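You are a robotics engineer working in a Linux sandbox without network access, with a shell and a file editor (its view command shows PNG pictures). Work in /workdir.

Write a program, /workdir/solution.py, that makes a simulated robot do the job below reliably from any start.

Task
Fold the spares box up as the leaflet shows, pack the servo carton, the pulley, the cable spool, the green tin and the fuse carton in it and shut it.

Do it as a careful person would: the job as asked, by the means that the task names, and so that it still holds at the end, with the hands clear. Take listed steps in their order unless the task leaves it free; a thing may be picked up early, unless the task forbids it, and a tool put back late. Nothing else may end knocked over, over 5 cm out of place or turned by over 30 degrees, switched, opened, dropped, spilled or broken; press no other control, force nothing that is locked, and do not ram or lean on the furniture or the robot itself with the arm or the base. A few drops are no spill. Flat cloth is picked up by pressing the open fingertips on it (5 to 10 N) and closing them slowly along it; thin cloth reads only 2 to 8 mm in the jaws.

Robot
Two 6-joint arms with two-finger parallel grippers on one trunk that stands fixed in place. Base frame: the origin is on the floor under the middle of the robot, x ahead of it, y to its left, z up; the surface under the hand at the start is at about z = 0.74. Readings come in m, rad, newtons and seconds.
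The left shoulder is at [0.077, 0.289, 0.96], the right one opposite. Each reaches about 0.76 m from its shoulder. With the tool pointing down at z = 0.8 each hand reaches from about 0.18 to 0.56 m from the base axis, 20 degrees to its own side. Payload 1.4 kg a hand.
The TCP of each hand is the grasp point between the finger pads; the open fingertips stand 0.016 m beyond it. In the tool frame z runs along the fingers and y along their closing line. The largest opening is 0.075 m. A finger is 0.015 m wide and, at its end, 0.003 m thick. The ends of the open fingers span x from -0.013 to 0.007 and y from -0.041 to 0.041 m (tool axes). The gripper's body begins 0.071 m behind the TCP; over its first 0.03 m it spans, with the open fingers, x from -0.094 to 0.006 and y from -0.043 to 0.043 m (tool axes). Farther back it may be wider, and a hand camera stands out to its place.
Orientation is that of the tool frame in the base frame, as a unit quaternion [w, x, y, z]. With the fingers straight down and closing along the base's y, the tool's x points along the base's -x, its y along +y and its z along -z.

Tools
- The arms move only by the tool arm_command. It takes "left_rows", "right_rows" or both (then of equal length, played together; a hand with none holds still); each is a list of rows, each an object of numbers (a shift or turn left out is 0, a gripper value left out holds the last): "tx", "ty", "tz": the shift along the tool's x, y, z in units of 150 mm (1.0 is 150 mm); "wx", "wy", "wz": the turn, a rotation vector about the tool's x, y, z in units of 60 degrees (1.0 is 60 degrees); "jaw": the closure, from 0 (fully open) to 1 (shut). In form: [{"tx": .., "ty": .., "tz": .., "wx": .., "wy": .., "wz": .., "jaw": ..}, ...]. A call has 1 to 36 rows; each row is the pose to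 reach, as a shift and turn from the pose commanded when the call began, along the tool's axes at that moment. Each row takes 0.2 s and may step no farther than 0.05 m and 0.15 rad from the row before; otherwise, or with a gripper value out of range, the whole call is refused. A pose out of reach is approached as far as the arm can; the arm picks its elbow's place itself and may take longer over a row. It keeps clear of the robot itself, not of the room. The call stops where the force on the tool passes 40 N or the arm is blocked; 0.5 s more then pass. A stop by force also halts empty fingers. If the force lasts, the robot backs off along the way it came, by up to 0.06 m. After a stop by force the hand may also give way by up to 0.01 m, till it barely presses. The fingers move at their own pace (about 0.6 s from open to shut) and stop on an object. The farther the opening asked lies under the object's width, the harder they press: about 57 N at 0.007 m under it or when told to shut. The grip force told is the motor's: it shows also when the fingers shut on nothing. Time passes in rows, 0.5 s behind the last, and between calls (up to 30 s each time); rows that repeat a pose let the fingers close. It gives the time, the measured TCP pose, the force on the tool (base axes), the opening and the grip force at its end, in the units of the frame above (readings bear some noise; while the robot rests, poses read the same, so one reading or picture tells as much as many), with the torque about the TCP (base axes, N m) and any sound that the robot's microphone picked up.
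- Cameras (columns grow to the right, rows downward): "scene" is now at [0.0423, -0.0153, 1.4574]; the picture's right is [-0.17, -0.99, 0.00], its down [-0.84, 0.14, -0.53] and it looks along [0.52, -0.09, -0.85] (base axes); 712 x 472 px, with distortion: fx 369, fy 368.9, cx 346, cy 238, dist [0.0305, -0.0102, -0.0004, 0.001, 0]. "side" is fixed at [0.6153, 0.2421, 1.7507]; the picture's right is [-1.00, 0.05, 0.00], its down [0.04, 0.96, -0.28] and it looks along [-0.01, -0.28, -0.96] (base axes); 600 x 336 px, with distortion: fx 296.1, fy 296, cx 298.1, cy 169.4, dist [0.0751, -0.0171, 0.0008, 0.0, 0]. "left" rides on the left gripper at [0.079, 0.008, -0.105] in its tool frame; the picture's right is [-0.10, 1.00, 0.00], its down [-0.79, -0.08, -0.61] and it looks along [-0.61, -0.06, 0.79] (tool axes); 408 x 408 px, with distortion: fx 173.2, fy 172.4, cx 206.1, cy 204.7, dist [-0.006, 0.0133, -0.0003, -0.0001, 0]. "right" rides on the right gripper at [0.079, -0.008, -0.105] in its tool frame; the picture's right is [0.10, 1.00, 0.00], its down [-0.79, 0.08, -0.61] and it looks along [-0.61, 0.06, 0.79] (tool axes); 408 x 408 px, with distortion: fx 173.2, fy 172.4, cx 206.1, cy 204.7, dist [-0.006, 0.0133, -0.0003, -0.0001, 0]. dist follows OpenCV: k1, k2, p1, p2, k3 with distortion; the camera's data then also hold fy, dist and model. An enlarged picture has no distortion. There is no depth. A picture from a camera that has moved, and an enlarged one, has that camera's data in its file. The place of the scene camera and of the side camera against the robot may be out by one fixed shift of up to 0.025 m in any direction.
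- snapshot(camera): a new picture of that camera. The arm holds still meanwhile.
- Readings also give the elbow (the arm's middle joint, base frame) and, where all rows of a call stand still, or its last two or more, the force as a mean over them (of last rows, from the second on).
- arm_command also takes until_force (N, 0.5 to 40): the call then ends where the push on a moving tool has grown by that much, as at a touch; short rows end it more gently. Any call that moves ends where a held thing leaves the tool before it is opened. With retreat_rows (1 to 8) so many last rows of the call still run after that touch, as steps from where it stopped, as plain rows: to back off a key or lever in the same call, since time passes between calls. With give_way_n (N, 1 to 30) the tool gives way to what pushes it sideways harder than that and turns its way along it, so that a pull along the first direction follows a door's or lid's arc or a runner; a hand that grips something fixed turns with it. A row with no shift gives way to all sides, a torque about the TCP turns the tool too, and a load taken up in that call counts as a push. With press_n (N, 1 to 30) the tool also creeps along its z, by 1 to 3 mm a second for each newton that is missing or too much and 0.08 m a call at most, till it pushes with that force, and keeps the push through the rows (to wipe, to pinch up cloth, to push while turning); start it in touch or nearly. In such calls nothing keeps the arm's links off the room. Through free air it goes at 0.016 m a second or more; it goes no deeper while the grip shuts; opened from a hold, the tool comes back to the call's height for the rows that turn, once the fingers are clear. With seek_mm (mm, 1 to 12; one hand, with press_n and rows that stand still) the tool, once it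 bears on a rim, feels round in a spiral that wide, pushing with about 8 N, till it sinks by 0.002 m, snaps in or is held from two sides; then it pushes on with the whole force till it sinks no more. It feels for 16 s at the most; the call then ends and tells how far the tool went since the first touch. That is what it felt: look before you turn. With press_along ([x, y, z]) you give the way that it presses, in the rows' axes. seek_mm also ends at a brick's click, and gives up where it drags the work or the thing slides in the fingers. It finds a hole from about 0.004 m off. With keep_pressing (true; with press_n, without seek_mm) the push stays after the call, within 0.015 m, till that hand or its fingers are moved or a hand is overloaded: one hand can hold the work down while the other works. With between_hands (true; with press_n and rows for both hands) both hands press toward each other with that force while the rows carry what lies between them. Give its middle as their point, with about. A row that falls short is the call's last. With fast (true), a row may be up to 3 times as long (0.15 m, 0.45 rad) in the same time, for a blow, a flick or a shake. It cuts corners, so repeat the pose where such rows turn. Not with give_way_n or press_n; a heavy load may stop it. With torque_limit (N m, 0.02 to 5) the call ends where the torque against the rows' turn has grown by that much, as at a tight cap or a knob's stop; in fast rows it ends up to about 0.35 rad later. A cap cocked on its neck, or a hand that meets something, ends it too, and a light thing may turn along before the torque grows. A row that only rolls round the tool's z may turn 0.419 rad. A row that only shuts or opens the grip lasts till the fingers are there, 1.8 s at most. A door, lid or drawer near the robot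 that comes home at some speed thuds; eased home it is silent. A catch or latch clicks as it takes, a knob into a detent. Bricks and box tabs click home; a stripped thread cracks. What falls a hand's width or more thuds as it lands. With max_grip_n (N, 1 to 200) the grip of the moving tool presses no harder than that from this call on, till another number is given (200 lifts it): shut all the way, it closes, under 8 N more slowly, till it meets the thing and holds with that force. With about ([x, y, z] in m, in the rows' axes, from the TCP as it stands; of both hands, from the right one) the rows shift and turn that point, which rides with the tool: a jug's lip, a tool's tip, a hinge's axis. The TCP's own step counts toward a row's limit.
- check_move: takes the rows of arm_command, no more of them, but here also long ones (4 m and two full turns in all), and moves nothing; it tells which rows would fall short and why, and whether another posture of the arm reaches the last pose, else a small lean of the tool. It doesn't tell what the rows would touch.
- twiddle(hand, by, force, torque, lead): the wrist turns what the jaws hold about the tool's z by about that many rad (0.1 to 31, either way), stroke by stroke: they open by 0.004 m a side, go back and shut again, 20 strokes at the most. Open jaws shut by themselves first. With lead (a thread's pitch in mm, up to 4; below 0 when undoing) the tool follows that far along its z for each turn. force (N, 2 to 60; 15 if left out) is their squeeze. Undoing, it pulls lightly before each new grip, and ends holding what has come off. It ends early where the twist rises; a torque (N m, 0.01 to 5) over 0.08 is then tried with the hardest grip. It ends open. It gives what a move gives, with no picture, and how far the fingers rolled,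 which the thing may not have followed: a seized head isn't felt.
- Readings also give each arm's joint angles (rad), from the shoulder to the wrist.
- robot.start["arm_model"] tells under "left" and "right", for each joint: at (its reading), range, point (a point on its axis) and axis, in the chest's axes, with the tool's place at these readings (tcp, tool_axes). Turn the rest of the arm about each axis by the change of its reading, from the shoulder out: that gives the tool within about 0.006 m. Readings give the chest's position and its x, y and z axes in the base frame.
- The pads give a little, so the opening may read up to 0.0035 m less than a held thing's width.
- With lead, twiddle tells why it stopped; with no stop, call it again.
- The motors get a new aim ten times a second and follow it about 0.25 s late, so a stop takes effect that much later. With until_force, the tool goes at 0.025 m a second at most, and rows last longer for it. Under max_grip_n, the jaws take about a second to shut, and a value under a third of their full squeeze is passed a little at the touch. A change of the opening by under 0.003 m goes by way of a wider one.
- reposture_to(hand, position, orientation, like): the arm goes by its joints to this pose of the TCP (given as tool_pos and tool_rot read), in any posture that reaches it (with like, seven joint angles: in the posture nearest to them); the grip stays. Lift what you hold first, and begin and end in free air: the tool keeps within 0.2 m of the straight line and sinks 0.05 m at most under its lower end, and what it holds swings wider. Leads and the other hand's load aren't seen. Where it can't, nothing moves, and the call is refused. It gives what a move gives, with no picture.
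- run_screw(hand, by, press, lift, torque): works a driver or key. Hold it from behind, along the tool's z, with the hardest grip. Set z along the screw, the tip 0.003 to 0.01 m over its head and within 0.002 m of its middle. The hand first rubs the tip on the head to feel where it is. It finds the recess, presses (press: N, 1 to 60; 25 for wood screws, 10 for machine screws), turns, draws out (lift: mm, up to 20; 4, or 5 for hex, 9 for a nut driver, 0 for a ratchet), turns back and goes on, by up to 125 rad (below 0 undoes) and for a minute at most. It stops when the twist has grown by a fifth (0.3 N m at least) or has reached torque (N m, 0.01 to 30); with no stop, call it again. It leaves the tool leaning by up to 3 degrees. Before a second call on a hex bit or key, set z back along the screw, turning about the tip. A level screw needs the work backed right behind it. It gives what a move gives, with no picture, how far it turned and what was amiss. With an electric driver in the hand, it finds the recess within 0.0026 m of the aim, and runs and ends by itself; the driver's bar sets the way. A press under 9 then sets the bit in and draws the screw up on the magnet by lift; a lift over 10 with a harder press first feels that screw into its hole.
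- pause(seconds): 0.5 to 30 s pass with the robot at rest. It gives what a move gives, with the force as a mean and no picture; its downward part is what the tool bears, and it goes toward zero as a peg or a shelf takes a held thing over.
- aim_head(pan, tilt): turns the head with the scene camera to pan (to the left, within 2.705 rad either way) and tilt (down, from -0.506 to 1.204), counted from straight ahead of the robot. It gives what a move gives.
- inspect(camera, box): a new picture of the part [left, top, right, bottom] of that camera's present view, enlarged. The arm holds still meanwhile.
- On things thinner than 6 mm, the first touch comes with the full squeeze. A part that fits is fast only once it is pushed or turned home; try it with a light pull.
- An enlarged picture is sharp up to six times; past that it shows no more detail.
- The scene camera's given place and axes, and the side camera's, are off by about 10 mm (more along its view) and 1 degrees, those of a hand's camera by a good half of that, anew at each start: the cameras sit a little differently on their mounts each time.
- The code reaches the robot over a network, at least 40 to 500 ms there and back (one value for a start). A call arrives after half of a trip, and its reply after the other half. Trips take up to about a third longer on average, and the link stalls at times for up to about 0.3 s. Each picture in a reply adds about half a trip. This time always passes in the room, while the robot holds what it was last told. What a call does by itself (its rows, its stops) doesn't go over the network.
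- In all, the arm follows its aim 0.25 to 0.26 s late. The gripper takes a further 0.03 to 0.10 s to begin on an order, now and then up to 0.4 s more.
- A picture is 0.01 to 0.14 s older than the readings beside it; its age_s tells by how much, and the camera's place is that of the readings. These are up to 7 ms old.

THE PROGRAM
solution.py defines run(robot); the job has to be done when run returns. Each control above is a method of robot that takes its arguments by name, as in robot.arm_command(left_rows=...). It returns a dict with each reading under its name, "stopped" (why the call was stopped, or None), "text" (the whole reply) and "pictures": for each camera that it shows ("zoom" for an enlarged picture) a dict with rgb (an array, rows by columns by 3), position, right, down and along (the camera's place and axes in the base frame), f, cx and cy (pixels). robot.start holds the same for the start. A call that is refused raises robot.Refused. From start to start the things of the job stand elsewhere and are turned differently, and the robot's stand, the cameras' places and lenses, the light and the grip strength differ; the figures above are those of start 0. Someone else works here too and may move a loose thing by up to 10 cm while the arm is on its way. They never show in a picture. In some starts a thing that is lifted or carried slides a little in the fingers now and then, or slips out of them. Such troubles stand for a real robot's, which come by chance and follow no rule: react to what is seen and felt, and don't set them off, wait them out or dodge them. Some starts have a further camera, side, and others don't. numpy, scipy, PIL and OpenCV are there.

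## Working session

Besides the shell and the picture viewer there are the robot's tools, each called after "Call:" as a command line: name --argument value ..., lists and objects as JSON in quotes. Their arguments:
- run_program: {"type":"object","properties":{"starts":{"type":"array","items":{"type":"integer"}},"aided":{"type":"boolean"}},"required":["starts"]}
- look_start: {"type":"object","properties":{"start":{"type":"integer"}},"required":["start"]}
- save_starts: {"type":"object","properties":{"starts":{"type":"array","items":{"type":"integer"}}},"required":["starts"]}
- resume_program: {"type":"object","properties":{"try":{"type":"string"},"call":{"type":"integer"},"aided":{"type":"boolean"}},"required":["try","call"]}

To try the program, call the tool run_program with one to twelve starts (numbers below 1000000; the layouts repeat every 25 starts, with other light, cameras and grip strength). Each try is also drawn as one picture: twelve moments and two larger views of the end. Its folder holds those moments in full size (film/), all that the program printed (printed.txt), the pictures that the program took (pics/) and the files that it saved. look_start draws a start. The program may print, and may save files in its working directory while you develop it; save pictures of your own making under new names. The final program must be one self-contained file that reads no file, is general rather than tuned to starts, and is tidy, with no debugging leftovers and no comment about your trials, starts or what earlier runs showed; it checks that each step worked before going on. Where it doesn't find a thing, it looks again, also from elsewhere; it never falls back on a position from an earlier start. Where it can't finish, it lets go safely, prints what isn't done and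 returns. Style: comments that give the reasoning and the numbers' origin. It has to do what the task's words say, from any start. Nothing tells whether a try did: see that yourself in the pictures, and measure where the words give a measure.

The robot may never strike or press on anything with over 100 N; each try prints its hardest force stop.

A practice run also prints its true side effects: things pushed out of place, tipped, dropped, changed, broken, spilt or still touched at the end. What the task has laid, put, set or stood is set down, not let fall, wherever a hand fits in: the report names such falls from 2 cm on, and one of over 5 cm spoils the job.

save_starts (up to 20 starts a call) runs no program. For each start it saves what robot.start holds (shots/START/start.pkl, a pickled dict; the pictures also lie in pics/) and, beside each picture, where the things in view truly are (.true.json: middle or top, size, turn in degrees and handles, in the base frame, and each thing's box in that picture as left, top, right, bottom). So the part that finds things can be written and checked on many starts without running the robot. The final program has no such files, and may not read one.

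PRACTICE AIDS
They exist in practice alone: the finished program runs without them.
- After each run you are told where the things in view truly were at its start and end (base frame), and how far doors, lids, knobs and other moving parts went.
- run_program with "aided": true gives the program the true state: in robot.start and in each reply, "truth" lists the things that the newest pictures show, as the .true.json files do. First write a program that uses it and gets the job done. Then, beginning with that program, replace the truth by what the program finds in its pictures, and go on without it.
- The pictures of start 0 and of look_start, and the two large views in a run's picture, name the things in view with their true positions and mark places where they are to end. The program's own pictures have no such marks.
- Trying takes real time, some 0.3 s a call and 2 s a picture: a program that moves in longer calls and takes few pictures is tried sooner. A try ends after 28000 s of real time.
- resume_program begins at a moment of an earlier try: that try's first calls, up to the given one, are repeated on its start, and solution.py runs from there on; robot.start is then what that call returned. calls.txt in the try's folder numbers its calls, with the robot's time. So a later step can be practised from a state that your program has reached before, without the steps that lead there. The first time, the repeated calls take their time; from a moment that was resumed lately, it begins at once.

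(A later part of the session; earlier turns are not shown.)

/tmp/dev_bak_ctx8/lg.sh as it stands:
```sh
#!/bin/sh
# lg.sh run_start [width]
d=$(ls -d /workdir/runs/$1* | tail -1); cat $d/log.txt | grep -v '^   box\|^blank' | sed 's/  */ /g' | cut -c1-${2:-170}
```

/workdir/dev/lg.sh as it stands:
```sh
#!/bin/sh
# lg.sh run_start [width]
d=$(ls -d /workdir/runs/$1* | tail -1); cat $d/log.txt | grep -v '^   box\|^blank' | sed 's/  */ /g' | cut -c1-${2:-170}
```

```bash
cd /workdir/dev; cat p2_box.py
```

```text
# ---------------------------------------------------------------- the box
# Box frame: origin on the table under the middle of the floor panel, x to the right, y towards the
# lid. Outlines and creases were measured on the flat blank; the card is 3 mm thick.

CARD = 3.0
HALF_W, HALF_D = 111.5, 76.5


def both_halves(half):
    return half + [(-x, y) for x, y in reversed(half)]


def panel_table():
    """name -> (parent, a point on the crease, direction away from the parent, outline)"""
    table = {
        'floor': (None, (0, HALF_D), (0, -1), both_halves([(HALF_W, -HALF_D), (HALF_W, HALF_D)])),
        'front': ('floor', (0, -HALF_D), (0, -1), both_halves([(112.7, -121.6), (112.7, -80), (HALF_W, -HALF_D)])),
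        'top': ('front', (0, -121.6), (0, -1), both_halves([(108.5, -128.4), (108.5, -121.6)])),
        'inner': ('top', (0, -128.4), (0, -1),
                  both_halves([(44, -172), (45.5, -175), (76.5, -175), (78, -172), (105.8, -172), (108.5, -128.4)])),
        'back': ('floor', (0, HALF_D), (0, 1), both_halves([(HALF_W, HALF_D), (HALF_W, 121.7)])),
        'lid': ('back', (0, 121.7), (0, 1), both_halves([(107.7, 121.7), (107.7, 265)])),
        'flap': ('lid', (0, 265), (0, 1), both_halves([(101.5, 265), (90, 300.2)])),
    }
    right = {
        'side': ('floor', (HALF_W, 0), (1, 0), [(HALF_W, -73.3), (156.5, -73.3), (156.5, 73.3), (HALF_W, 73.3)]),
        'front ear': ('side', (0, -73.3), (0, -1),
                      [(114.5, -132.1), (144.3, -132.1), (154.6, -112.6), (154.6, -73.3), (114.5, -73.3)]),
        'back ear': ('side', (0, 73.3), (0, 1), [(114.7, 73.3), (154.5, 73.3), (154.5, 105.7), (144.3, 126), (114.7, 126)]),
        'wing': ('lid', (107.3, 0), (1, 0), [(107.3, 127.8), (114, 129.4), (122, 134.9), (130, 144), (137, 155),
                                             (143.5, 168.3), (143.5, 243.3), (107.3, 257.3)]),
    }
    for word, s in (('right ', 1), ('left ', -1)):
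        for name, (parent, point, away, outline) in right.items():
            table[word + name] = (word + parent if parent == 'side' else parent, (s * point[0], point[1]),
                                  (s * away[0], away[1]), [(s * x, y) for x, y in outline[::s]])
    return table


PANELS = panel_table()
SLOTS = [[(43.7, -72.2), (43.7, -67.9), (79.8, -67.9), (79.8, -72.2)],
         [(-79.8, -72.2), (-79.8, -67.9), (-43.7, -67.9), (-43.7, -72.2)]]


def mid_plane(points):
    points = np.asarray(points, float)
    return np.c_[points, np.full(len(points), CARD / 2)]


def tipped(deg):
    """The floor's pose when it is tipped up about the back wall's crease."""
    return about([0, HALF_D, CARD / 2], rot(EX, -deg))


def panel_poses(angles):
    """Where each panel lies in the box frame when the creases stand at these angles (0 is flat).

    The angle 'floor' tips the floor up while the back wall stays as it is.
    """
    poses = {}
    for name, (parent, point, away, _) in PANELS.items():
        if parent is None:
            poses[name] = tipped(angles.get(name, 0.0))
        elif name == 'back':
            poses[name] = tipped(-angles.get(name, 0.0))
        else:
            poses[name] = poses[parent] @ about([*point, CARD / 2], rot([away[1], -away[0], 0], angles.get(name, 0.0)))
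    return poses


def carried_by(name):
    """The panel and all that hang on it."""
    return [name] + [n for child, p in PANELS.items() if p[0] == name and child != 'back' for n in carried_by(child)]


def edge_samples():
    """Points 1 mm apart on every panel's rim, with the rim's direction and the panel's number."""
    points, along, owner = [], [], []
    for k, (name, panel) in enumerate(PANELS.items()):
        for outline in [panel[3]] + (SLOTS if name == 'floor' else []):
            corners = mid_plane(outline)
            for a, b in zip(corners, np.roll(corners, -1, axis=0)):
                n = max(1, round(np.linalg.norm(b - a)))
                points.append(a + ((np.arange(n) + 0.5) / n)[:, None] * (b - a))
                along.append(np.tile(unit(b - a), (n, 1)))
                owner += [k] * n
    return np.concatenate(points), np.concatenate(along), np.array(owner)


RIM, RIM_ALONG, RIM_OWNER = edge_samples()


# ---------------------------------------------------------------- pictures

class Picture:
    """A camera picture with its lens; 'flat' pixels are those of the same lens without distortion."""

    def __init__(self, data):
        self.rgb = data['rgb']
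        self.size = self.rgb.shape[1::-1]
        self.f = np.array([data['f'], data.get('fy', data['f'])], float)
        self.centre = np.array([data['cx'], data['cy']], float)
        self.K = np.array([[self.f[0], 0, self.centre[0]], [0, self.f[1], self.centre[1]], [0, 0, 1]])
        self.dist = np.array(data.get('dist', np.zeros(5)), float)
        u, _, v = np.linalg.svd(np.column_stack([data['right'], data['down'], data['along']]))
        self.told = pose(np.array(data['position']) * 1000, u @ v)
        self.found_rim = None

    def flat(self, X):
        """Flat pixels of points given in the camera's frame."""
        return X[..., :2] / np.maximum(X[..., 2:], 1.0) * self.f + self.centre

    def pixels(self, X):
        """True pixels of points given in the camera's frame."""
        p = X[..., :2] / np.maximum(X[..., 2:], 1.0)
        x, y = p[..., 0], p[..., 1]
        r2 = np.minimum(x * x + y * y, 3.0)
        k1, k2, p1, p2 = self.dist[:4]
        g = 1 + k1 * r2 + k2 * r2 * r2
        p = np.stack([x * g + 2 * p1 * x * y + p2 * (r2 + 2 * x * x), y * g + p1 * (r2 + 2 * y * y) + 2 * p2 * x * y], -1)
        return p * self.f + self.centre

    def flatten(self, uv):
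        return cv2.undistortPoints(np.array(uv, float).reshape(-1, 1, 2), self.K, self.dist, P=self.K)[:, 0]

    def tint(self):
        """Red against blue: about 0.3 on card, 0 on the grey tray and -0.3 on the blue table."""
        f = cv2.GaussianBlur(self.rgb.astype('f4'), (0, 0), 0.7)
        return (f[..., 0] - f[..., 2]) / (f[..., 0] + f[..., 2] + 15)

    def warmth(self):
        """+1 on card and -1 on the table, whatever the light; None if either isn't in view."""
        c = self.tint()
        warm, cold = c[c > 0.16], c[c < -0.05]
        if len(warm) < 200 or len(cold) < 30:
            return None
        hi, lo = np.median(warm), np.median(cold)
        return (c - (hi + lo) / 2) / ((hi - lo) / 2)

    def rim(self):
        """Flat pixels where card meets table, with normals that point to the table."""
        if self.found_rim is None:
            self.found_rim = np.zeros((0, 2)), np.zeros((0, 2))
            c = self.warmth()
            if c is not None:
                found = []
                for dy, dx in ((0, 1), (1, 0)):
                    a, b = c[:c.shape[0] - dy, :c.shape[1] - dx], c[dy:, dx:]
                    v, u = np.nonzero(a * b < 0)
                    s = a[v, u] / (a[v, u] - b[v, u])
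                    found.append(np.c_[u + s * dx, v + s * dy])
                p = np.concatenate(found)
                n = -np.c_[sample(cv2.Sobel(c, cv2.CV_32F, 1, 0), p), sample(cv2.Sobel(c, cv2.CV_32F, 0, 1), p)]
                n /= np.linalg.norm(n, axis=1, keepdims=True) + 1e-9
                # The robot's greys lie between the two colours and the servo carton's blue beyond them,
                # so their outlines drop out here.
                ok = (sample(c, p - 2.5 * n) > 0.55) & (np.abs(sample(c, p + 2.5 * n) + 1.1) < 0.55)
                if ok.any():
                    self.found_rim = self.flatten(p[ok]), n[ok]
        return self.found_rim


def sample(image, uv):
    return map_coordinates(image, [uv[..., 1], uv[..., 0]], order=1, mode='nearest')


def clip_near(X, near=15.0):
    """The part of a polygon that lies in front of the camera."""
    out = []
    for a, b in zip(X, np.roll(X, -1, axis=0)):
        if a[2] >= near:
            out.append(a)
        if (a[2] >= near) != (b[2] >= near):
            out.append(a + (b - a) * (near - a[2]) / (b[2] - a[2]))
    return np.array(out)


def silhouette(picture, view, poses):
    """The box's shadow in flat pixels, at twice the size; view takes the box frame to the camera's."""
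    mask = np.zeros((2 * picture.size[1], 2 * picture.size[0]), np.uint8)
    for name, panel in PANELS.items():
        for outline, value in [(panel[3], 1)] + ([(s, 0) for s in SLOTS] if name == 'floor' else []):
            X = clip_near(apply(view @ poses[name], mid_plane(outline)))
            if len(X) > 2:
                cv2.fillPoly(mask, [np.round(picture.flat(X) * 16).astype(np.int32)], value, shift=3)
    return mask


class Fit:
    """The result of fit_box: camera (in the box frame), angles, their covariance and the support."""

    def __init__(self, camera, angles, free, cov, count, share):
        self.camera, self.angles, self.cov, self.count, self.share = camera, angles, cov, count, share
        self.doubt = {name: math.degrees(math.sqrt(cov[6 + i, 6 + i])) for i, name in enumerate(free)}


def fit_box(picture, camera, cov, angles=None, doubt=None, widest=8.0):
    """Lays the box model over the line where card meets table in a picture.

    camera is the guessed camera pose in the box frame and cov its covariance; angles are the
    guessed creases, of which those in doubt (name -> degrees) are fitted too. The search narrows
    from 'widest' pixels to half a pixel, with Cauchy weights against stray edges.
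    """
    angles, doubt = dict(angles or {}), doubt or {}
    free, names = list(doubt), list(PANELS)
    n = 6 + len(free)
    prior = np.zeros((n, n))
    prior[:6, :6] = np.linalg.inv(cov)
    prior[6:, 6:] = np.diag([math.radians(doubt[k]) ** -2 for k in free])
    seen, seen_normal = picture.rim()
    guess, start = camera, [angles.get(k, 0.0) for k in free]
    information, count, share = prior, 0, 0.0
    scales = [s for s in (20, 14, 10, 7, 5, 3.5, 2.5, 1.7, 1.2, 0.8, 0.6, 0.5) if s <= widest]
    for scale in scales if len(seen) >= 20 else []:
        view, poses = inverse(camera), panel_poses(angles)
        frames = np.array([view @ poses[k] for k in names])[RIM_OWNER]
        X = np.einsum('nij,nj->ni', frames[:, :3, :3], RIM) + frames[:, :3, 3]
        along, face = np.einsum('nij,nj->ni', frames[:, :3, :3], RIM_ALONG), frames[:, :3, 2]
        uv = picture.flat(X)
        normal = (picture.flat(X + along) - uv)[:, ::-1] * [1, -1]
        normal /= np.linalg.norm(normal, axis=1, keepdims=True) + 1e-9
        mask = silhouette(picture, view, poses)
        ahead, behind = (sample(mask, 2 * (uv + k * normal)) > 0 for k in (1.1, -1.1))
        normal[ahead] *= -1
        keep = np.nonzero((ahead != behind) & (X[:, 2] > 20) & (uv > -2).all(1) & (uv < np.add(picture.size, 2)).all(1))[0]
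        if len(keep) < 20:
            break
        # A cut edge that faces the camera shows dark, and the colour changes in its middle;
        # elsewhere the rim is that of the card's near face.
        hidden_cut = (np.cross(along, face) * X).sum(1) > 0
        X = X - (hidden_cut * np.sign((face * X).sum(1)) * CARD / 2)[:, None] * face
        uv = picture.flat(X)
        turn_cost = 4.0 + 3.0 * scale
        distance, i = cKDTree(np.c_[uv[keep], normal[keep] * turn_cost]).query(np.c_[seen, seen_normal * turn_cost])
        ok = distance < 4 * scale + 3
        i = keep[i[ok]]
        error = ((uv[i] - seen[ok]) * normal[i]).sum(1)
        pull = normal[i] * picture.f / X[i, 2:]
        pull = np.c_[pull, -(pull * X[i, :2]).sum(1) / X[i, 2]]
        J = np.zeros((len(i), n))
        J[:, :3], J[:, 3:6] = -pull, np.cross(pull, X[i])
        for j, name in enumerate(free):
            _, point, away, _ = PANELS[name]
            T = view @ poses[name]
            swing = np.cross(T[:3, :3] @ [away[1], -away[0], 0], X[i] - apply(T, [*point, CARD / 2]))
            J[:, 6 + j] = (swing * pull).sum(1) * np.isin(RIM_OWNER[i], [names.index(k) for k in carried_by(name)])
        off = np.r_[gap(guess, camera), np.radians([angles.get(k, 0.0) - a for k, a in zip(free, start)])]
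        step = np.zeros(n)
        for _ in range(4):
            # Neighbouring pixels err alike, so about four of them count as one.
            weight = 1 / (scale ** 2 + (error + J @ step) ** 2) / 4
            information = J.T @ (weight[:, None] * J) + prior
            step = -np.linalg.solve(information, J.T @ (weight * error) + prior @ off)
        camera = camera @ nudge(step)
        for j, name in enumerate(free):
            angles[name] = angles.get(name, 0.0) + math.degrees(step[6 + j])
        count = int((np.abs(error + J @ step) < 1.0).sum())
        share = count / len(seen)
    return Fit(camera, angles, free, np.linalg.inv(information), count, share)


def spread(mm, deg):
    return np.diag([mm ** 2] * 3 + [math.radians(deg) ** 2] * 3)
```

```bash
cd /workdir/dev; for s in 1 5 7; do echo "--- $s"; ./lg.sh 066_start$s 150 | awk '/^== back/{p=1} p' | head -48; done
```

```text
--- 1
== back right 23 cost 1.8 [] t 904
 fit right 549 0.93 dz0.0 rbe92(1)
292 tipped 38 at(-111 52 46) lag(-1 0 1) w1.9 F(-1 -0 4) ls=90 lfe=90 bw=35 iw=99 wt=80 fw=89 l=2 box (334 -231 790 143 37) 
 fit right 165 0.97 dz0.3
294 tipped 76 at(-111 84 51) lag(-0 1 0) w1.9 F(1 -0 4) bw=76 box (309 -265 816 143 76) 
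296 tipped 40 at(-110 52 45) lag(-2 2 2) w1.9 F(-1 -0 2) bw=40 l=0 box (333 -233 791 143 40) 
 fit right 199 0.92 dz0.3 f38(2) b-3(4)
298 left at(-111 56 112) lag(-1 -2 5) w29.7 F(0 0 -0) bw=35 rfe=90 box (336 -232 786 143 35) 
saved back after call 298
place (480 -180 140) (19 15 20 24 19) evals 55 cost 160
 fit right 300 0.83 dz-0.3 f33(2)
303 holds at(112 26 62) lag(-1 -0 -0) w2.1 F(0 -0 0) rs=89 box (340 -222 767 143 19) 
304 slid 7/7 at(36 -91 64) lag(-1 -0 -1) w2.1 F(0 1 0) bw=33 box (469 -175 768 141 20) 
 fit right 272 0.48 dz-0.3 f62(1)
FAILED the box does not look as it should box (472 -171 741 141 0)
 fit right 752 0.98 dz-2.0 lbe85(2) f1(0) b32(1)
 fit right 752 0.98 dz-2.3 lbe86(2) b33(1)
place (320 -340 -20) (23 19 18 19 23) evals 50 cost 691
 fit right 391 0.89 dz-0.4 b32(1)
317 holds at(111 29 23) lag(0 1 -1) w2.2 F(0 -0 1) 
319 slid 18/18 at(-74 162 22) lag(-1 3 0) w2.2 F(0 -2 -1) box (316 -329 741 -19 0) 
 fit right 414 0.78 dz0.5 b33(1)
== back right 23 cost 0.3 [] t 1032
 fit right 195 0.92 dz0.4 lbe92(3) b34(1)
328 tipped 38 at(111 28 65) lag(1 1 -1) w1.9 F(-1 -1 1) bw=38 box (321 -312 788 -19 38) 
 fit right 289 0.94 dz0.4 f37(1)
330 tipped 76 at(111 77 82) lag(1 1 -1) w1.9 F(-1 -2 3) bw=75 box (335 -273 816 -20 75) 
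332 tipped 40 at(112 30 68) lag(-1 1 -1) w1.9 F(-0 1 3) bw=41 box (322 -310 792 -19 40) 
 fit right 574 0.94 dz-0.1 lbe84(4) f36(0) b0(0)
334 left at(111 32 134) lag(-0 1 3) w29.8 F(-0 -1 -0) bw=35 box (320 -314 785 -19 35) 
saved back after call 334
== flap right 19 cost 0.0 [] t 1073
 fit right 547 0.94 dz0.6 f35(1) f4(2)
 rest 4 
339 stroke 65 at(-0 257 10) lag(0 5 4) w53.8 F(1 3 18) lf=7 
 fit right 556 0.94 dz-0.3 f34(1) f7(2)
 rest 7 
345 stroke 57 at(0 255 15) lag(-0 1 4) w51.8 F(-1 8 19) lf=62 box (321 -312 784 -19 34) 
 fit right 550 0.95 dz0.2 f34(1) f25(1)
 rest 25 lf=28 box (320 -314 784 -19 34)
351 stroke 44 at(4 258 14) lag(-4 -10 2) w36.5 F(-2 3 16) lf=60 bw=32 box (316 -326 782 -20 32) 
353 held at(4 255 13) lag(-4 -14 1) w31.9 F(-0 6 15) box (315 -331 782 -20 32) 
 fit right 512 0.94 dz0.2 f32(1) f32(1)
 rest 32 lf=35 box (311 -338 782 -20 32)
359 stroke 35 at(0 247 14) lag(-0 -6 -1) w39.2 F(2 0 19) lf=101 
361 held at(1 244 13) lag(-1 -4 2) w29.1 F(-0 3 18) lf=117 
 fit right 523 0.93 dz0.3 f33(1) f67(0)
 rest 67 lf=68
--- 5
== back right 14 cost 0.5 [] t 792
 fit right 330 0.84 dz-1.1 lbe90(1)
275 tipped 38 at(112 29 64) lag(-1 -1 0) w2.2 F(0 -1 4) rs=90 rfe=90 iw=98 wt=80 fw=89 bw=36 lfe=90 box (415 -102 789 -139 37) 
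 fit right 411 1.0 dz0.5 lbe89(2) f35(1)
277 tipped 76 at(114 73 82) lag(-2 5 -1) w2.2 F(1 -2 4) bw=77 box (444 -136 816 -140 77) 
279 tipped 40 at(112 28 67) lag(-1 3 -0) w2.2 F(-1 -0 4) bw=42 box (418 -106 793 -140 42) 
 fit right 564 0.99 dz0.2 lbe88(3) f37(0) b0(0)
281 left at(111 34 130) lag(-2 0 7) w30.2 F(-0 1 -1) bw=36 box (415 -102 786 -140 36) 
saved back after call 281
place (520 -140 140) (19 20 20 24 19) evals 19 cost 338
 fit right 376 0.83 dz-0.0 lbe84(3) f35(2)
287 holds at(112 28 63) lag(-0 -0 0) w0.3 F(0 -0 -0) box (405 -90 741 -140 0) 
288 slid 9/9 at(-13 -4 65) lag(0 2 -1) w0.3 F(1 -1 -0) ls=89 
 fit right 85 0.12 dz-1.4 rbe73(2) f27(1)
FAILED the box does not look as it should 
 fit right 228 0.28 dz-1.0 f24(1) b-8(1)
 fit right 232 0.27 dz-0.9 f48(0) b2(1)
FAILED the box cannot be found 
 fit right 268 0.28 dz-0.0 f16(1) b14(1)
 fit right 232 0.27 dz-0.9 f48(0) b2(1)
FAILED the box cannot be found 
 fit right 268 0.28 dz-0.1 f17(1) b14(1)
 fit right 249 0.29 dz-0.4 f21(1) b15(1)
FAILED the box cannot be found 
CRASH Traceback (most recent call last):
 File "solution.py", line 2835, in run
 try: f(robot)
 File "solution.py", line 2849, in run
 j.work()
 File "solution.py", line 2178, in work
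 self.relocate()
 File "solution.py", line 2003, in relocate
 raise Failed('the box cannot be found')
<run_path>.Failed: the box cannot be found

--- 7
== back right 24 cost 0.9 [] t 822
 fit right 501 0.91 dz-0.4 rbe89(1)
299 tipped 38 at(-112 30 65) lag(1 -1 0) w2.2 F(-1 -1 3) ls=90 lfe=90 iw=98 wt=81 fw=89 bw=33 rfe=90 box (365 -230 790 165 36) 
 fit right 121 1.0 dz0.1 f22(7)
 fit right 498 0.97 dz-0.1 f-0(0) b4(5)
303 left at(-113 10 105) lag(1 -2 7) w30.1 F(-2 -1 -0) bw=10 box (368 -216 741 165 0) 
FAILED the back wall would not stay bent 
 fit right 731 0.99 dz-1.2 b9(0) f0(0)
 fit right 728 0.99 dz-1.3 rbe87(6) b9(0)
== back right 23 cost 0.9 [] t 853
 fit right 535 0.91 dz0.6 rbe90(1) b7(1)
315 tipped 38 at(-110 28 63) lag(-1 0 2) w2.3 F(1 -0 3) bw=36 box (361 -233 788 165 37) 
 fit right 141 1.0 dz0.1 f35(7)
317 tipped 76 at(-110 76 80) lag(-2 2 1) w2.3 F(-1 -1 4) bw=76 box (350 -275 816 166 76) 
319 tipped 40 at(-109 29 65) lag(-2 2 2) w2.3 F(1 0 -0) bw=40 box (359 -238 791 166 40) 
 fit right 180 0.99 dz-0.1 f34(4)
321 left at(-109 34 128) lag(-4 1 9) w29.9 F(1 -1 -1) bw=35 box (361 -233 786 166 35) 
saved back after call 321
== flap right 22 cost 0.0 [] t 888
 fit right 663 0.99 dz-0.1 f35(0) f1(2)
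 rest 1 
326 stroke 65 at(0 260 12) lag(-0 3 2) w59.0 F(1 6 19) lf=9 
 fit right 637 0.96 dz-1.0 f34(0) f5(2)
 rest 5 
332 stroke 64 at(0 261 12) lag(-0 1 2) w60.0 F(-1 6 18) lf=47 box (360 -235 784 166 34) 
 fit right 643 0.97 dz-0.8 f34(0) f12(2)
 rest 12 lf=19
338 stroke 55 at(-2 253 14) lag(2 2 4) w45.0 F(0 6 18) lf=69 bw=33 box (362 -228 783 166 33) 
 fit right 605 0.98 dz-0.3 f34(0) f31(1)
 rest 31 lf=36
344 stroke 35 at(0 248 13) lag(-0 -6 -0) w38.3 F(-1 3 18) lf=102 rs=89 box (362 -230 783 166 33) 
346 held at(0 244 11) lag(-0 -4 3) w28.6 F(-0 3 18) lf=118 
 fit right 630 0.97 dz0.1 f33(0) f67(0)
 rest 67 lf=69
352 over 165 at(-1 231 7) lag(1 -3 0) w25.5 F(-1 0 18) lf=160 
 fit right 581 0.98 dz0.2 f33(0) f108(3)
 rest 108 lf=96 box (363 -226 783 166 33)
saved flap after call 355
place (520 -140 140) (20 21 22 17) evals 27 cost 258
 fit right 439 0.86 dz-0.5 lbe88(1) f34(1)
360 holds at(111 27 65) lag(0 1 -2) w0.1 F(-0 -0 0) box (366 -213 741 166 0) 
361 slid 9/9 at(-22 -146 65) lag(2 -1 -2) w0.1 F(1 1 0) 
 fit right 27 0.05 dz-0.0
FAILED the box does not look as it should 
 fit right 725 0.95 dz0.2 rbe87(3) lbe88(4) f1(0) b33(0)
 fit right 721 0.95 dz0.2 rbe84(4) lbe84(4) b34(0)
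== back right 23 cost 0.9 [] t 1032
 fit right 520 0.9 dz0.8 rbe88(1) b32(1)
```

```bash
cd /workdir/dev; cat p6_fold.py
```

```text
# ---------------------------------------------------------------- ways to fold
# A crease keeps half of a brief bend, and 0.6 of it once it has been held for SET seconds.
SET, KEPT = 12.0, 0.585
SIDES = ('left side', 'right side')
# The opening with which the fingers go down astride a wall.
ASTRIDE = 30.0
COMPASS = [np.array([cos(a), sin(a), 0.0]) for a in range(0, 360, 45)]


def leant(direction, deg):
    """The turn that leans an upright hand this far towards a level direction."""
    return rot(cross(UP, direction), deg)


def leans(*degrees):
    return [(0, EX)] + [(deg, direction) for deg in degrees for direction in COMPASS]


class Straddle:
    """Hand poses for folding a flap that lies on the table, with one hand.

    The inner fingertip pins the card 'inset' mm inside the crease and the outer pad holds the
    flap's edge. Tilting the hand about the inner tip lifts the edge; nothing has to get under it.
    """

    def __init__(self, name, along, flip, pitch, inset, box=np.eye(4), press=21.0):
        self.name, self.along, self.flip, self.pitch, self.inset, self.press = name, along, flip, pitch, inset, press
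        _, point, away, _ = PANELS[name]
        out = np.array([*away, 0.0])
        self.frame = box @ pose(np.array([*point, 0.0]) + along * np.abs(cross(UP, out)), np.column_stack([out, cross(UP, out), UP]))

    def moved(self, inset, box):
        return Straddle(self.name, self.along, self.flip, self.pitch, inset, box, self.press)

    def closed(self, tilt):
        """The flap lies flat against the outer pad, at 90 degrees more than the tilt."""
        return self.key(tilt, self.inset * cos(tilt) + 1.5, self.inset * cos(tilt) - 2)

    def over(self, angle, press=None):
        """The outer tip presses the flap over to this angle, half the inset away from its crease."""
        r = self.inset / 2
        x, z = self.inset + r * cos(angle) + 1.5 * sin(angle), r * sin(angle) - 1.5 * cos(angle) - 1.5
        return self.key(math.degrees(math.atan2(z, x)), math.hypot(x, z), math.hypot(x, z) - 1.5, press, shove=3 * sin(angle))

    def key(self, tilt, opening, jaw=None, press=None, above=0.0, shove=0.0):
        """The inner tip stays put when the fingers stand 'opening' apart; jaw is what is asked of them."""
        F = self.frame
        pin = apply(F, [-self.inset, 0, CARD + 5 * abs(sin(self.pitch)) + 3 * sin(max(tilt, 0)) + above])
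        R = F[:3, :3] @ rot(-EY, tilt) @ rot(EX, self.pitch) @ axes(-UP, [0, self.flip, 0])
        middle = pin + F[:3, :3] @ [cos(tilt), 0, sin(tilt)] * opening / 2
        return Key(pose(middle, R), opening if jaw is None else jaw, -(self.press if press is None else press) * UP - shove * F[:3, 0], at=pin)


def straddles(name, alongs, inset, tilt, length=None):
    for (k, along), flip, pitch in itertools.product(enumerate(alongs), (1, -1), (0, -10, 10, -20, 20)):
        s = Straddle(name, along, flip, pitch, inset)
        keys = [s.key(0, 75, above=70), s.key(-3, 75), s.key(30, 60), s.key(tilt, 20)]
        yield Way(keys + ([s.moved(min(1.45 * length, 52), np.eye(4)).over(120)] if length else []), 0.4 * abs(pitch) + k, straddle=s)


def wall_grips(names, pitches, ys=(0, -30, 30), z=22.0):
    for name, flip, pitch, y in itertools.product(names, (1, -1), pitches, ys):
        yield pose([PANELS[name][1][0], y, z], rot(EX, pitch) @ axes(-UP, [0, flip, 0])), pitch, y


def holds(spots, sides, ys, z=22.0):
    """Ways to hold the box down: shut fingers on one of these spots, or a grip on one of these sides.

    An arm that leans far out is too soft for the full press.
    """
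    for (k, spot), (deg, direction) in itertools.product(enumerate(spots), leans(18, 32, 44)):
        for roll, press in itertools.product((0, 50, -50) if deg else range(0, 360, 45), {0: [17], 18: [17], 32: [17, 11], 44: [11]}[deg]):
            R = leant(direction, deg) @ axes(-UP, rot(UP, roll) @ direction)
            key = Key(pose([*spot, CARD + 5 * sin(deg)], R), 0, -press * UP)
            yield Way([key.raised(80), key], 0.05 * deg + 0.3 * k + (17 - press) / 2)
    for (G, pitch, y), press in itertools.product(wall_grips(sides, (0, -15, 15, -30, 30, -42, 42), ys, z), (14, 8)):
        key = Key(G, ASTRIDE, -press * UP)
        yield Way([key.raised(70), key], 1 + 0.04 * abs(pitch) + (14 - press) / 3)


EAR_BEND = {-1: 142.0, 1: 163.0}


def ear_keys(name, rest, lean, rolls, steps):
    """Shut fingers push an ear round its crease; the side wall rests at 'rest' degrees.

    A push near the crease would tip the side inwards till the ear jams on the card below, so it
    lands 17 mm from the ear's end. Also returns how far the fingers overhang the ear on the whole.
    """
    side, (_, y), (_, away), outline = PANELS[name]
    across = PANELS[side][2][0]
    spot = [across * (HALF_W + 23), away * (max(abs(p[1]) for p in outline) - 17), CARD / 2]
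    keys, overhang = [], []
    for part in np.linspace(0, 1, steps + 1):
        angle, roll = -20 + part * (EAR_BEND[away] + 20), rolls[0] + part * (rolls[1] - rolls[0])
        R = lean @ axes(-UP, [across * sin(roll), -away * cos(roll), 0])
        # The push stands the side upright as it goes.
        E = panel_poses({side: np.interp(angle, [0, 60], [rest, max(rest, 87)]), name: angle})[name]
        push, nose = unit(E[:3, 2] * [1, 1, 0]), NOSE @ R.T
        low = nose[nose[:, 2] <= 16]
        lead = (low @ push).max()
        touch = np.average(low, axis=0, weights=np.exp(low @ push - lead)) * [1, 1, 0]
        touch += push * (lead - touch @ push)
        overhang.append((lead - (nose[:8] @ push).max()) / 16)
        keys.append(Key(pose(apply(E, spot) - touch - push * CARD / 2, R), 0, push * max(angle, 0) / EAR_BEND[away]))
    return keys, max(overhang[0] / 2.5, overhang[1] / 1.6, *overhang[2:])


def ear_pushes(name, rest):
    wall = box_points({PANELS[name][0]: 88}, [n for n in PANELS if n != PANELS[name][0]])
    for (deg, direction), first, turn in itertools.product(leans(14, 28), range(-140, 121, 20), (0, 45, 90)):
        lean, rolls = leant(direction, deg), (first, first + turn)
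        keys, overhang = ear_keys(name, rest, lean, rolls, 4)
        if overhang < 0.38 and wall.query(np.concatenate([apply(key.T, NOSE) for key in keys]))[0].min() > 6:
            yield Way([keys[0].raised(60), *keys, keys[3].raised(60)], 0.1 * deg + 0.02 * turn + 15 * overhang, lean=lean, rolls=rolls)


# The front wall, its top and the inner wall are three creases in a row, and whichever bears the
# largest moment takes all the bend. These paths come from a static model of that. A row gives a
# fingertip's y and z, the force (y, z) needed there, the hand's outward lean and its opening.
# RAISE is for the outer pad, which drags the edge upwards so that the front wall's crease goes first.
RAISE = [(-179, 5, 0, 0, 0, 66), (-168, 6, 1, 1, 0, 66), (-158, 20, 2, 3, 0, 60), (-143, 38, 2.5, 3, 0, 50),
         (-123, 55, 3, 3, 0, 40), (-99, 67, 3, 2, 0, 34), (-72, 70, 3, 0, 0, 30)]
# ROLL is for the inner tip. It keeps pushing inwards till the outer finger is low enough to catch the
# front wall, which the lean brings about sooner; then both go down astride the doubled wall.
ROLL = [(-154, 66, 0, 0, 0, 10), (-110, 76, 1, 0, 0, 40), (-76, 79, 2, -1, 6, 52), (-48, 73, 1, -2, 12, 52),
        (-37, 60, 1, -4, 12, 56), (-35, 50, 0, -6, 12, 58), (-44, 44, -1, -8, 12, 56), (-45, 36, -1, -10, 12, 46),
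        (-44, 28, 0, -10, 8, 37), (-46, 19, 0, -8, 4, 32), (-66.6, 15, 0, 0, 0, 10)]
# ROLL_AGAIN is for a wall that has sprung open again, whose top and inner wall already point inwards.
# The outer tip stands it upright and keeps it so, while the inner tip comes down on the inner wall.
ROLL_AGAIN = [(-44, 58, 0, 0, 20, 75), (-7, 58, 4, 0, 20, 75), (-41, 59, 4, 0, 23, 40), (-42, 46, 4, -3, 18, 38),
              (-45, 36, 3, -7, 12, 34), (-44, 28, 2, -9, 8, 35), *ROLL[-2:]]


def front_keys(path, x, flip, pitch):
    keys = []
    for y, z, fy, fz, lean, jaw in path:
        R = rot(EX, lean) @ rot(EY, pitch) @ axes(-UP, [flip, 0, 0])
        tip, inward = np.array([x, y, z + 5 * abs(sin(pitch))]), R[:, 1] * np.sign(R[1, 1])
        keys.append(Key(pose(tip + inward * (jaw / 2 if path is RAISE else -jaw / 2 - 1.5), R), jaw, [0, fy, fz], at=tip))
    return keys


def roll_path(angles):
    return ROLL_AGAIN if angles.get('top', 0) + angles.get('inner', 0) > 80 else ROLL


def front_ways(angles):
    for shape in itertools.product((0, -35, 35, -65, 65), (1, -1), (0, -10, 10, -20, 20)):
        up, over = front_keys(RAISE, *shape), front_keys(roll_path(angles), *shape)
        keys = [over[0].raised(40), over[0], over[len(over) // 2 - 1], over[-1].raised(70), over[-1]]
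        yield Way([up[0].raised(60), up[0], up[-1]] * (angles.get('front', 0) < 27) + keys, 0.03 * abs(shape[0]) + 0.3 * abs(shape[2]), shape=shape)


def tips_down(degrees, directions):
    """Turns of a leaning hand, each with the shut fingers' points about their lowest one."""
    for deg, direction, roll in itertools.product(degrees, directions, range(0, 360, 30)):
        R = leant(direction, deg) @ axes(-UP, [cos(roll), sin(roll), 0])
        nose = NOSE @ R.T
        lowest = np.average(nose[:8], axis=0, weights=np.exp(-2 * nose[:8, 2]))
        yield deg, R, lowest, nose - lowest


def top_presses():
    """Shut fingers on the wall top, which drives the inner wall's tabs into their slots."""
    for (deg, R, lowest, nose), x in itertools.product(tips_down((15, 30, 42), COMPASS), (-90, -45, 45, 90)):
        key = Key(pose([x, -73.5, 48] - lowest, R), 0, -15 * UP)
        # The fingers' 10 mm long ends are surest to meet the 9 mm wide top if they lie across it.
        yield Way([key.raised(45), key], 0.08 * deg + 0.3 * (10 - np.ptp(nose[nose[:, 2] < 2, 1])))


def shoehorns():
    """Shut fingers that hold the box down by the wall top and lean out of the lid's way.

    The flap swings on a wider arc than the inner wall leaves room for. So the fingers' ends reach in
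    over that wall's face (at y = -68.2), and the flap slides down their side into the box.
    """
    for (deg, R, lowest, nose), x in itertools.product(tips_down((18, 26, 35, 45), COMPASS[4:] + COMPASS[:1]), (-70, -35, 0, 35, 70)):
        reach = nose[:8, 1].max()
        if reach > 5 and nose[16:, 1].max() < reach:
            key = Key(pose([x, -69.5 - reach / 2, 48] - lowest, R), 0, [0, 2, -13])
            yield Way([key.raised(50), key], 0.04 * deg + 0.5 * (10 - reach))


def slide_grips(angles, pitches, ys):
    """Ways to take the box along: by a side wall, or under the open fingertips while it has none."""
    tip = angles.get('floor', 0)
    names = [name for name in SIDES if angles.get(name, 0) > 55]
    keys = [(Key(tipped(tip) @ G, ASTRIDE), 0.15 * abs(pitch - tip) + 0.03 * abs(y)) for G, pitch, y in wall_grips(names, tip + np.array(pitches), ys)]
    for y, direction, pitch in () if names else itertools.product((0, 170), COMPASS[::2], pitches):
        G = pose([0, y, CARD + 5 * abs(sin(pitch))], axes(-UP, direction) @ rot(EY, pitch))
        keys.append((Key(G, 75, -14 * UP), 0.15 * abs(pitch) + 0.02 * y))
    return Ways([Way([key.raised(70), key], cost) for key, cost in keys], box_points({}))


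def viewpoints(spot, distance):
    """Ways for a hand camera to look at a spot, 12 degrees off the fingers' direction, where they hide nothing."""
    for (deg, direction), roll in itertools.product(leans(18, 36, 52), range(0, 360, 30)):
        R = leant(direction, deg) @ axes(-UP, [cos(roll), sin(roll), 0])
        sight = R @ [-sin(12), 0, cos(12)]
        yield Way([Key(pose(spot - distance * sight - R @ LENS, R), 75)], 30 * (1 + sight[2]))


def tipping(G, deg):
    """The key for a grip G on a side wall when the floor is tipped so far; the table takes the back crease's moment."""
    return Key(tipped(deg) @ G, 0, -UP * deg / 18, at=np.array([G[0, 3], 121.7, 0]))


def tips(turns, pitches):
    """Ways to grip a side wall with the floor at the first of these angles, and to take it through the rest."""
    for G, pitch, y in wall_grips(SIDES, pitches):
        keys = [tipping(G, deg).with_jaw(30) for deg in turns]
        yield Way([keys[0].raised(70), *keys, keys[-1].raised(70)], 0.05 * abs(pitch - max(turns) / 2) + 0.03 * abs(y), G=G)


# The lid's rise (degrees from the table), how far from its far edge it is pushed, and how hard.
SHUT = [(30, 16, 0.3), (45, 16, 1), (60, 16, 2), (75, 16, 2), (90, 16, 2), (103, 18, 2), (115, 20, 2),
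        (128, 25, 2), (140, 30, 2), (152, 35, 3), (162, 38, 4), (171, 38, 4), (180, 38, 4)]


def lid_angles(rise):
    return {'back': min(rise, 90), 'lid': max(rise - 90, 0)}


def shut_keys(path, x, roll, first, last):
    """Shut fingers push the lid over: with their side on its far edge, later with their tip on its face."""
    keys = []
    for rise, inset, force in path:
        R = from_rotvec(np.radians(first + (last - first) * (rise - 30) / 150)) @ axes(-UP, [cos(roll), sin(roll), 0])
        L = panel_poses(lid_angles(rise))['lid']
        nose, push = NOSE[NOSE[:, 2] >= -16], L[:3, 2]
        lead = nose @ R.T @ push
        touch = np.average(nose, axis=0, weights=np.exp(lead - lead.max()))
        spot = apply(L, [x, 266.5 - inset - touch[2], 0])
        keys.append(Key(pose(spot - R @ touch, R), 0, force * (push if rise > 90 else -EY / sin(rise))))
    return [Key(pose(14 * EY) @ keys[0].T, 0), *keys]


def shut_ways():
    for x, roll, (deg, direction), (deg2, direction2) in itertools.product((-70, 0, 70), range(-180, 180, 30), leans(15, 30), leans(22)):
        first, last = deg * cross(UP, direction), deg2 * cross(UP, direction2)
        nose = NOSE @ (from_rotvec(np.radians(first)) @ axes(-UP, [cos(roll), sin(roll), 0])).T
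        # At first the lid is nearly level, and a finger that overhangs its edge would only press it down.
        overhang = (nose[:8, 1].min() - nose[NOSE[:, 2] >= -20, 1].min()) / 20
        if overhang < 0.12:
            keys = shut_keys([(20, 16, 0), *SHUT[2::3], SHUT[-1]], x, roll, first, last)
            yield Way([keys[0].raised(70), keys[0], *keys[2:], keys[-1].raised(60)], 0.1 * deg + 0.1 * deg2, shape=(x, roll, first, last))


EARS = tuple(f'{hand} {end} ear' for end in ('front', 'back') for hand in SIDE)
TUCKS = ('left wing', 'right wing', 'flap')
TUCK = {'left wing': (86, 165), 'right wing': (86, 165), 'flap': (86, 165)}
TIP_TURNS = (0, 38, 76, 40)
# The angles that each move is expected to leave; those of exactly 90 degrees are held by the tabs.
LEAVES = {**{name: {name: 80} for name in SIDES}, **{name: {name: 88} for name in EARS}, **{name: {name: 95} for name in TUCKS},
          'top': {'top': 25}, 'front': dict.fromkeys(('front', 'top', 'inner', *SIDES, *EARS[:2]), 90),
          'back': {'floor': 33, 'back': 0}, 'floor': {'floor': 0, 'back': 33}, 'lid': {'back': 90, 'lid': 90}}


def plan_step(name, angles):
    """The Step for a move when the box's creases stand at these angles."""
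    walls, nothing = box_points(angles), box_points({})
    if name in SIDES:
        return Step(Ways(straddles(name, (0,), 24, 34, 45), box_points(angles, [name])), *[{**angles, name: a} for a in (0, 60, 120)])
    if name in EARS:
        side = PANELS[name][0]
        across, away = PANELS[side][2][0], PANELS[name][2][1]
        spots = [(-across * x, -away * y) for x, y in ((40, 30), (0, 30), (70, -10), (-40, 40))]
        spots += [(x, y) for x in (-60, 60) for y in (-120, 110, 200)]
        return Step(Ways(ear_pushes(name, angles[side]), box_points(angles, [name])), angles,
                    helps=[Ways(holds(spots, [s for s in SIDES if s != side], (0, -35, 35)), walls)])
    if name == 'top':
        return Step(Ways(straddles(name, (0, -25, 25, -92, 92), 19, 37), box_points(angles, ['top', 'inner'])), angles)
    if name == 'front':
        spots = [(x, y) for y in (35, 15, 50) for x in (0, -40, 40, -75, 75)]
        return Step(Ways(front_ways(angles), box_points(angles, ['front', 'top', 'inner', *EARS[:2]])), angles, {**angles, 'front': 70},
                    helps=[Ways(holds(spots, SIDES, (35, 10)), walls), Ways(top_presses(), box_points({**angles, **LEAVES[name]}), slice(-1, None))])
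    if name == 'back':
        return Step(Ways(tips(TIP_TURNS, range(20, 61, 8)), nothing), *[{**angles, 'floor': a, 'back': 0} for a in TIP_TURNS[:3]])
    if name in TUCKS:
        alongs = (0, -40, 40) if name == 'flap' else (205, 220, 190)
        return Step(Ways(straddles(name, alongs, 32, 34, 37), box_points(angles, [name])), angles)
    if name == 'floor':
        return Step(Ways(tips((angles['floor'], 0), (0, 15, 30, 45)), nothing), angles, {**angles, **LEAVES[name]})
    lids = [{**angles, **lid_angles(rise)} for rise in (33, 70, 100, 120, 135, 150, 165)]
    guided = [{**lid, 'flap': 104} for lid in lids[-2:]]
    return Step(Ways(shut_ways(), nothing), *lids, helps=[Ways(shoehorns(), box_points(lids[2], also=lids[3:5] + guided), slice(6))])
```

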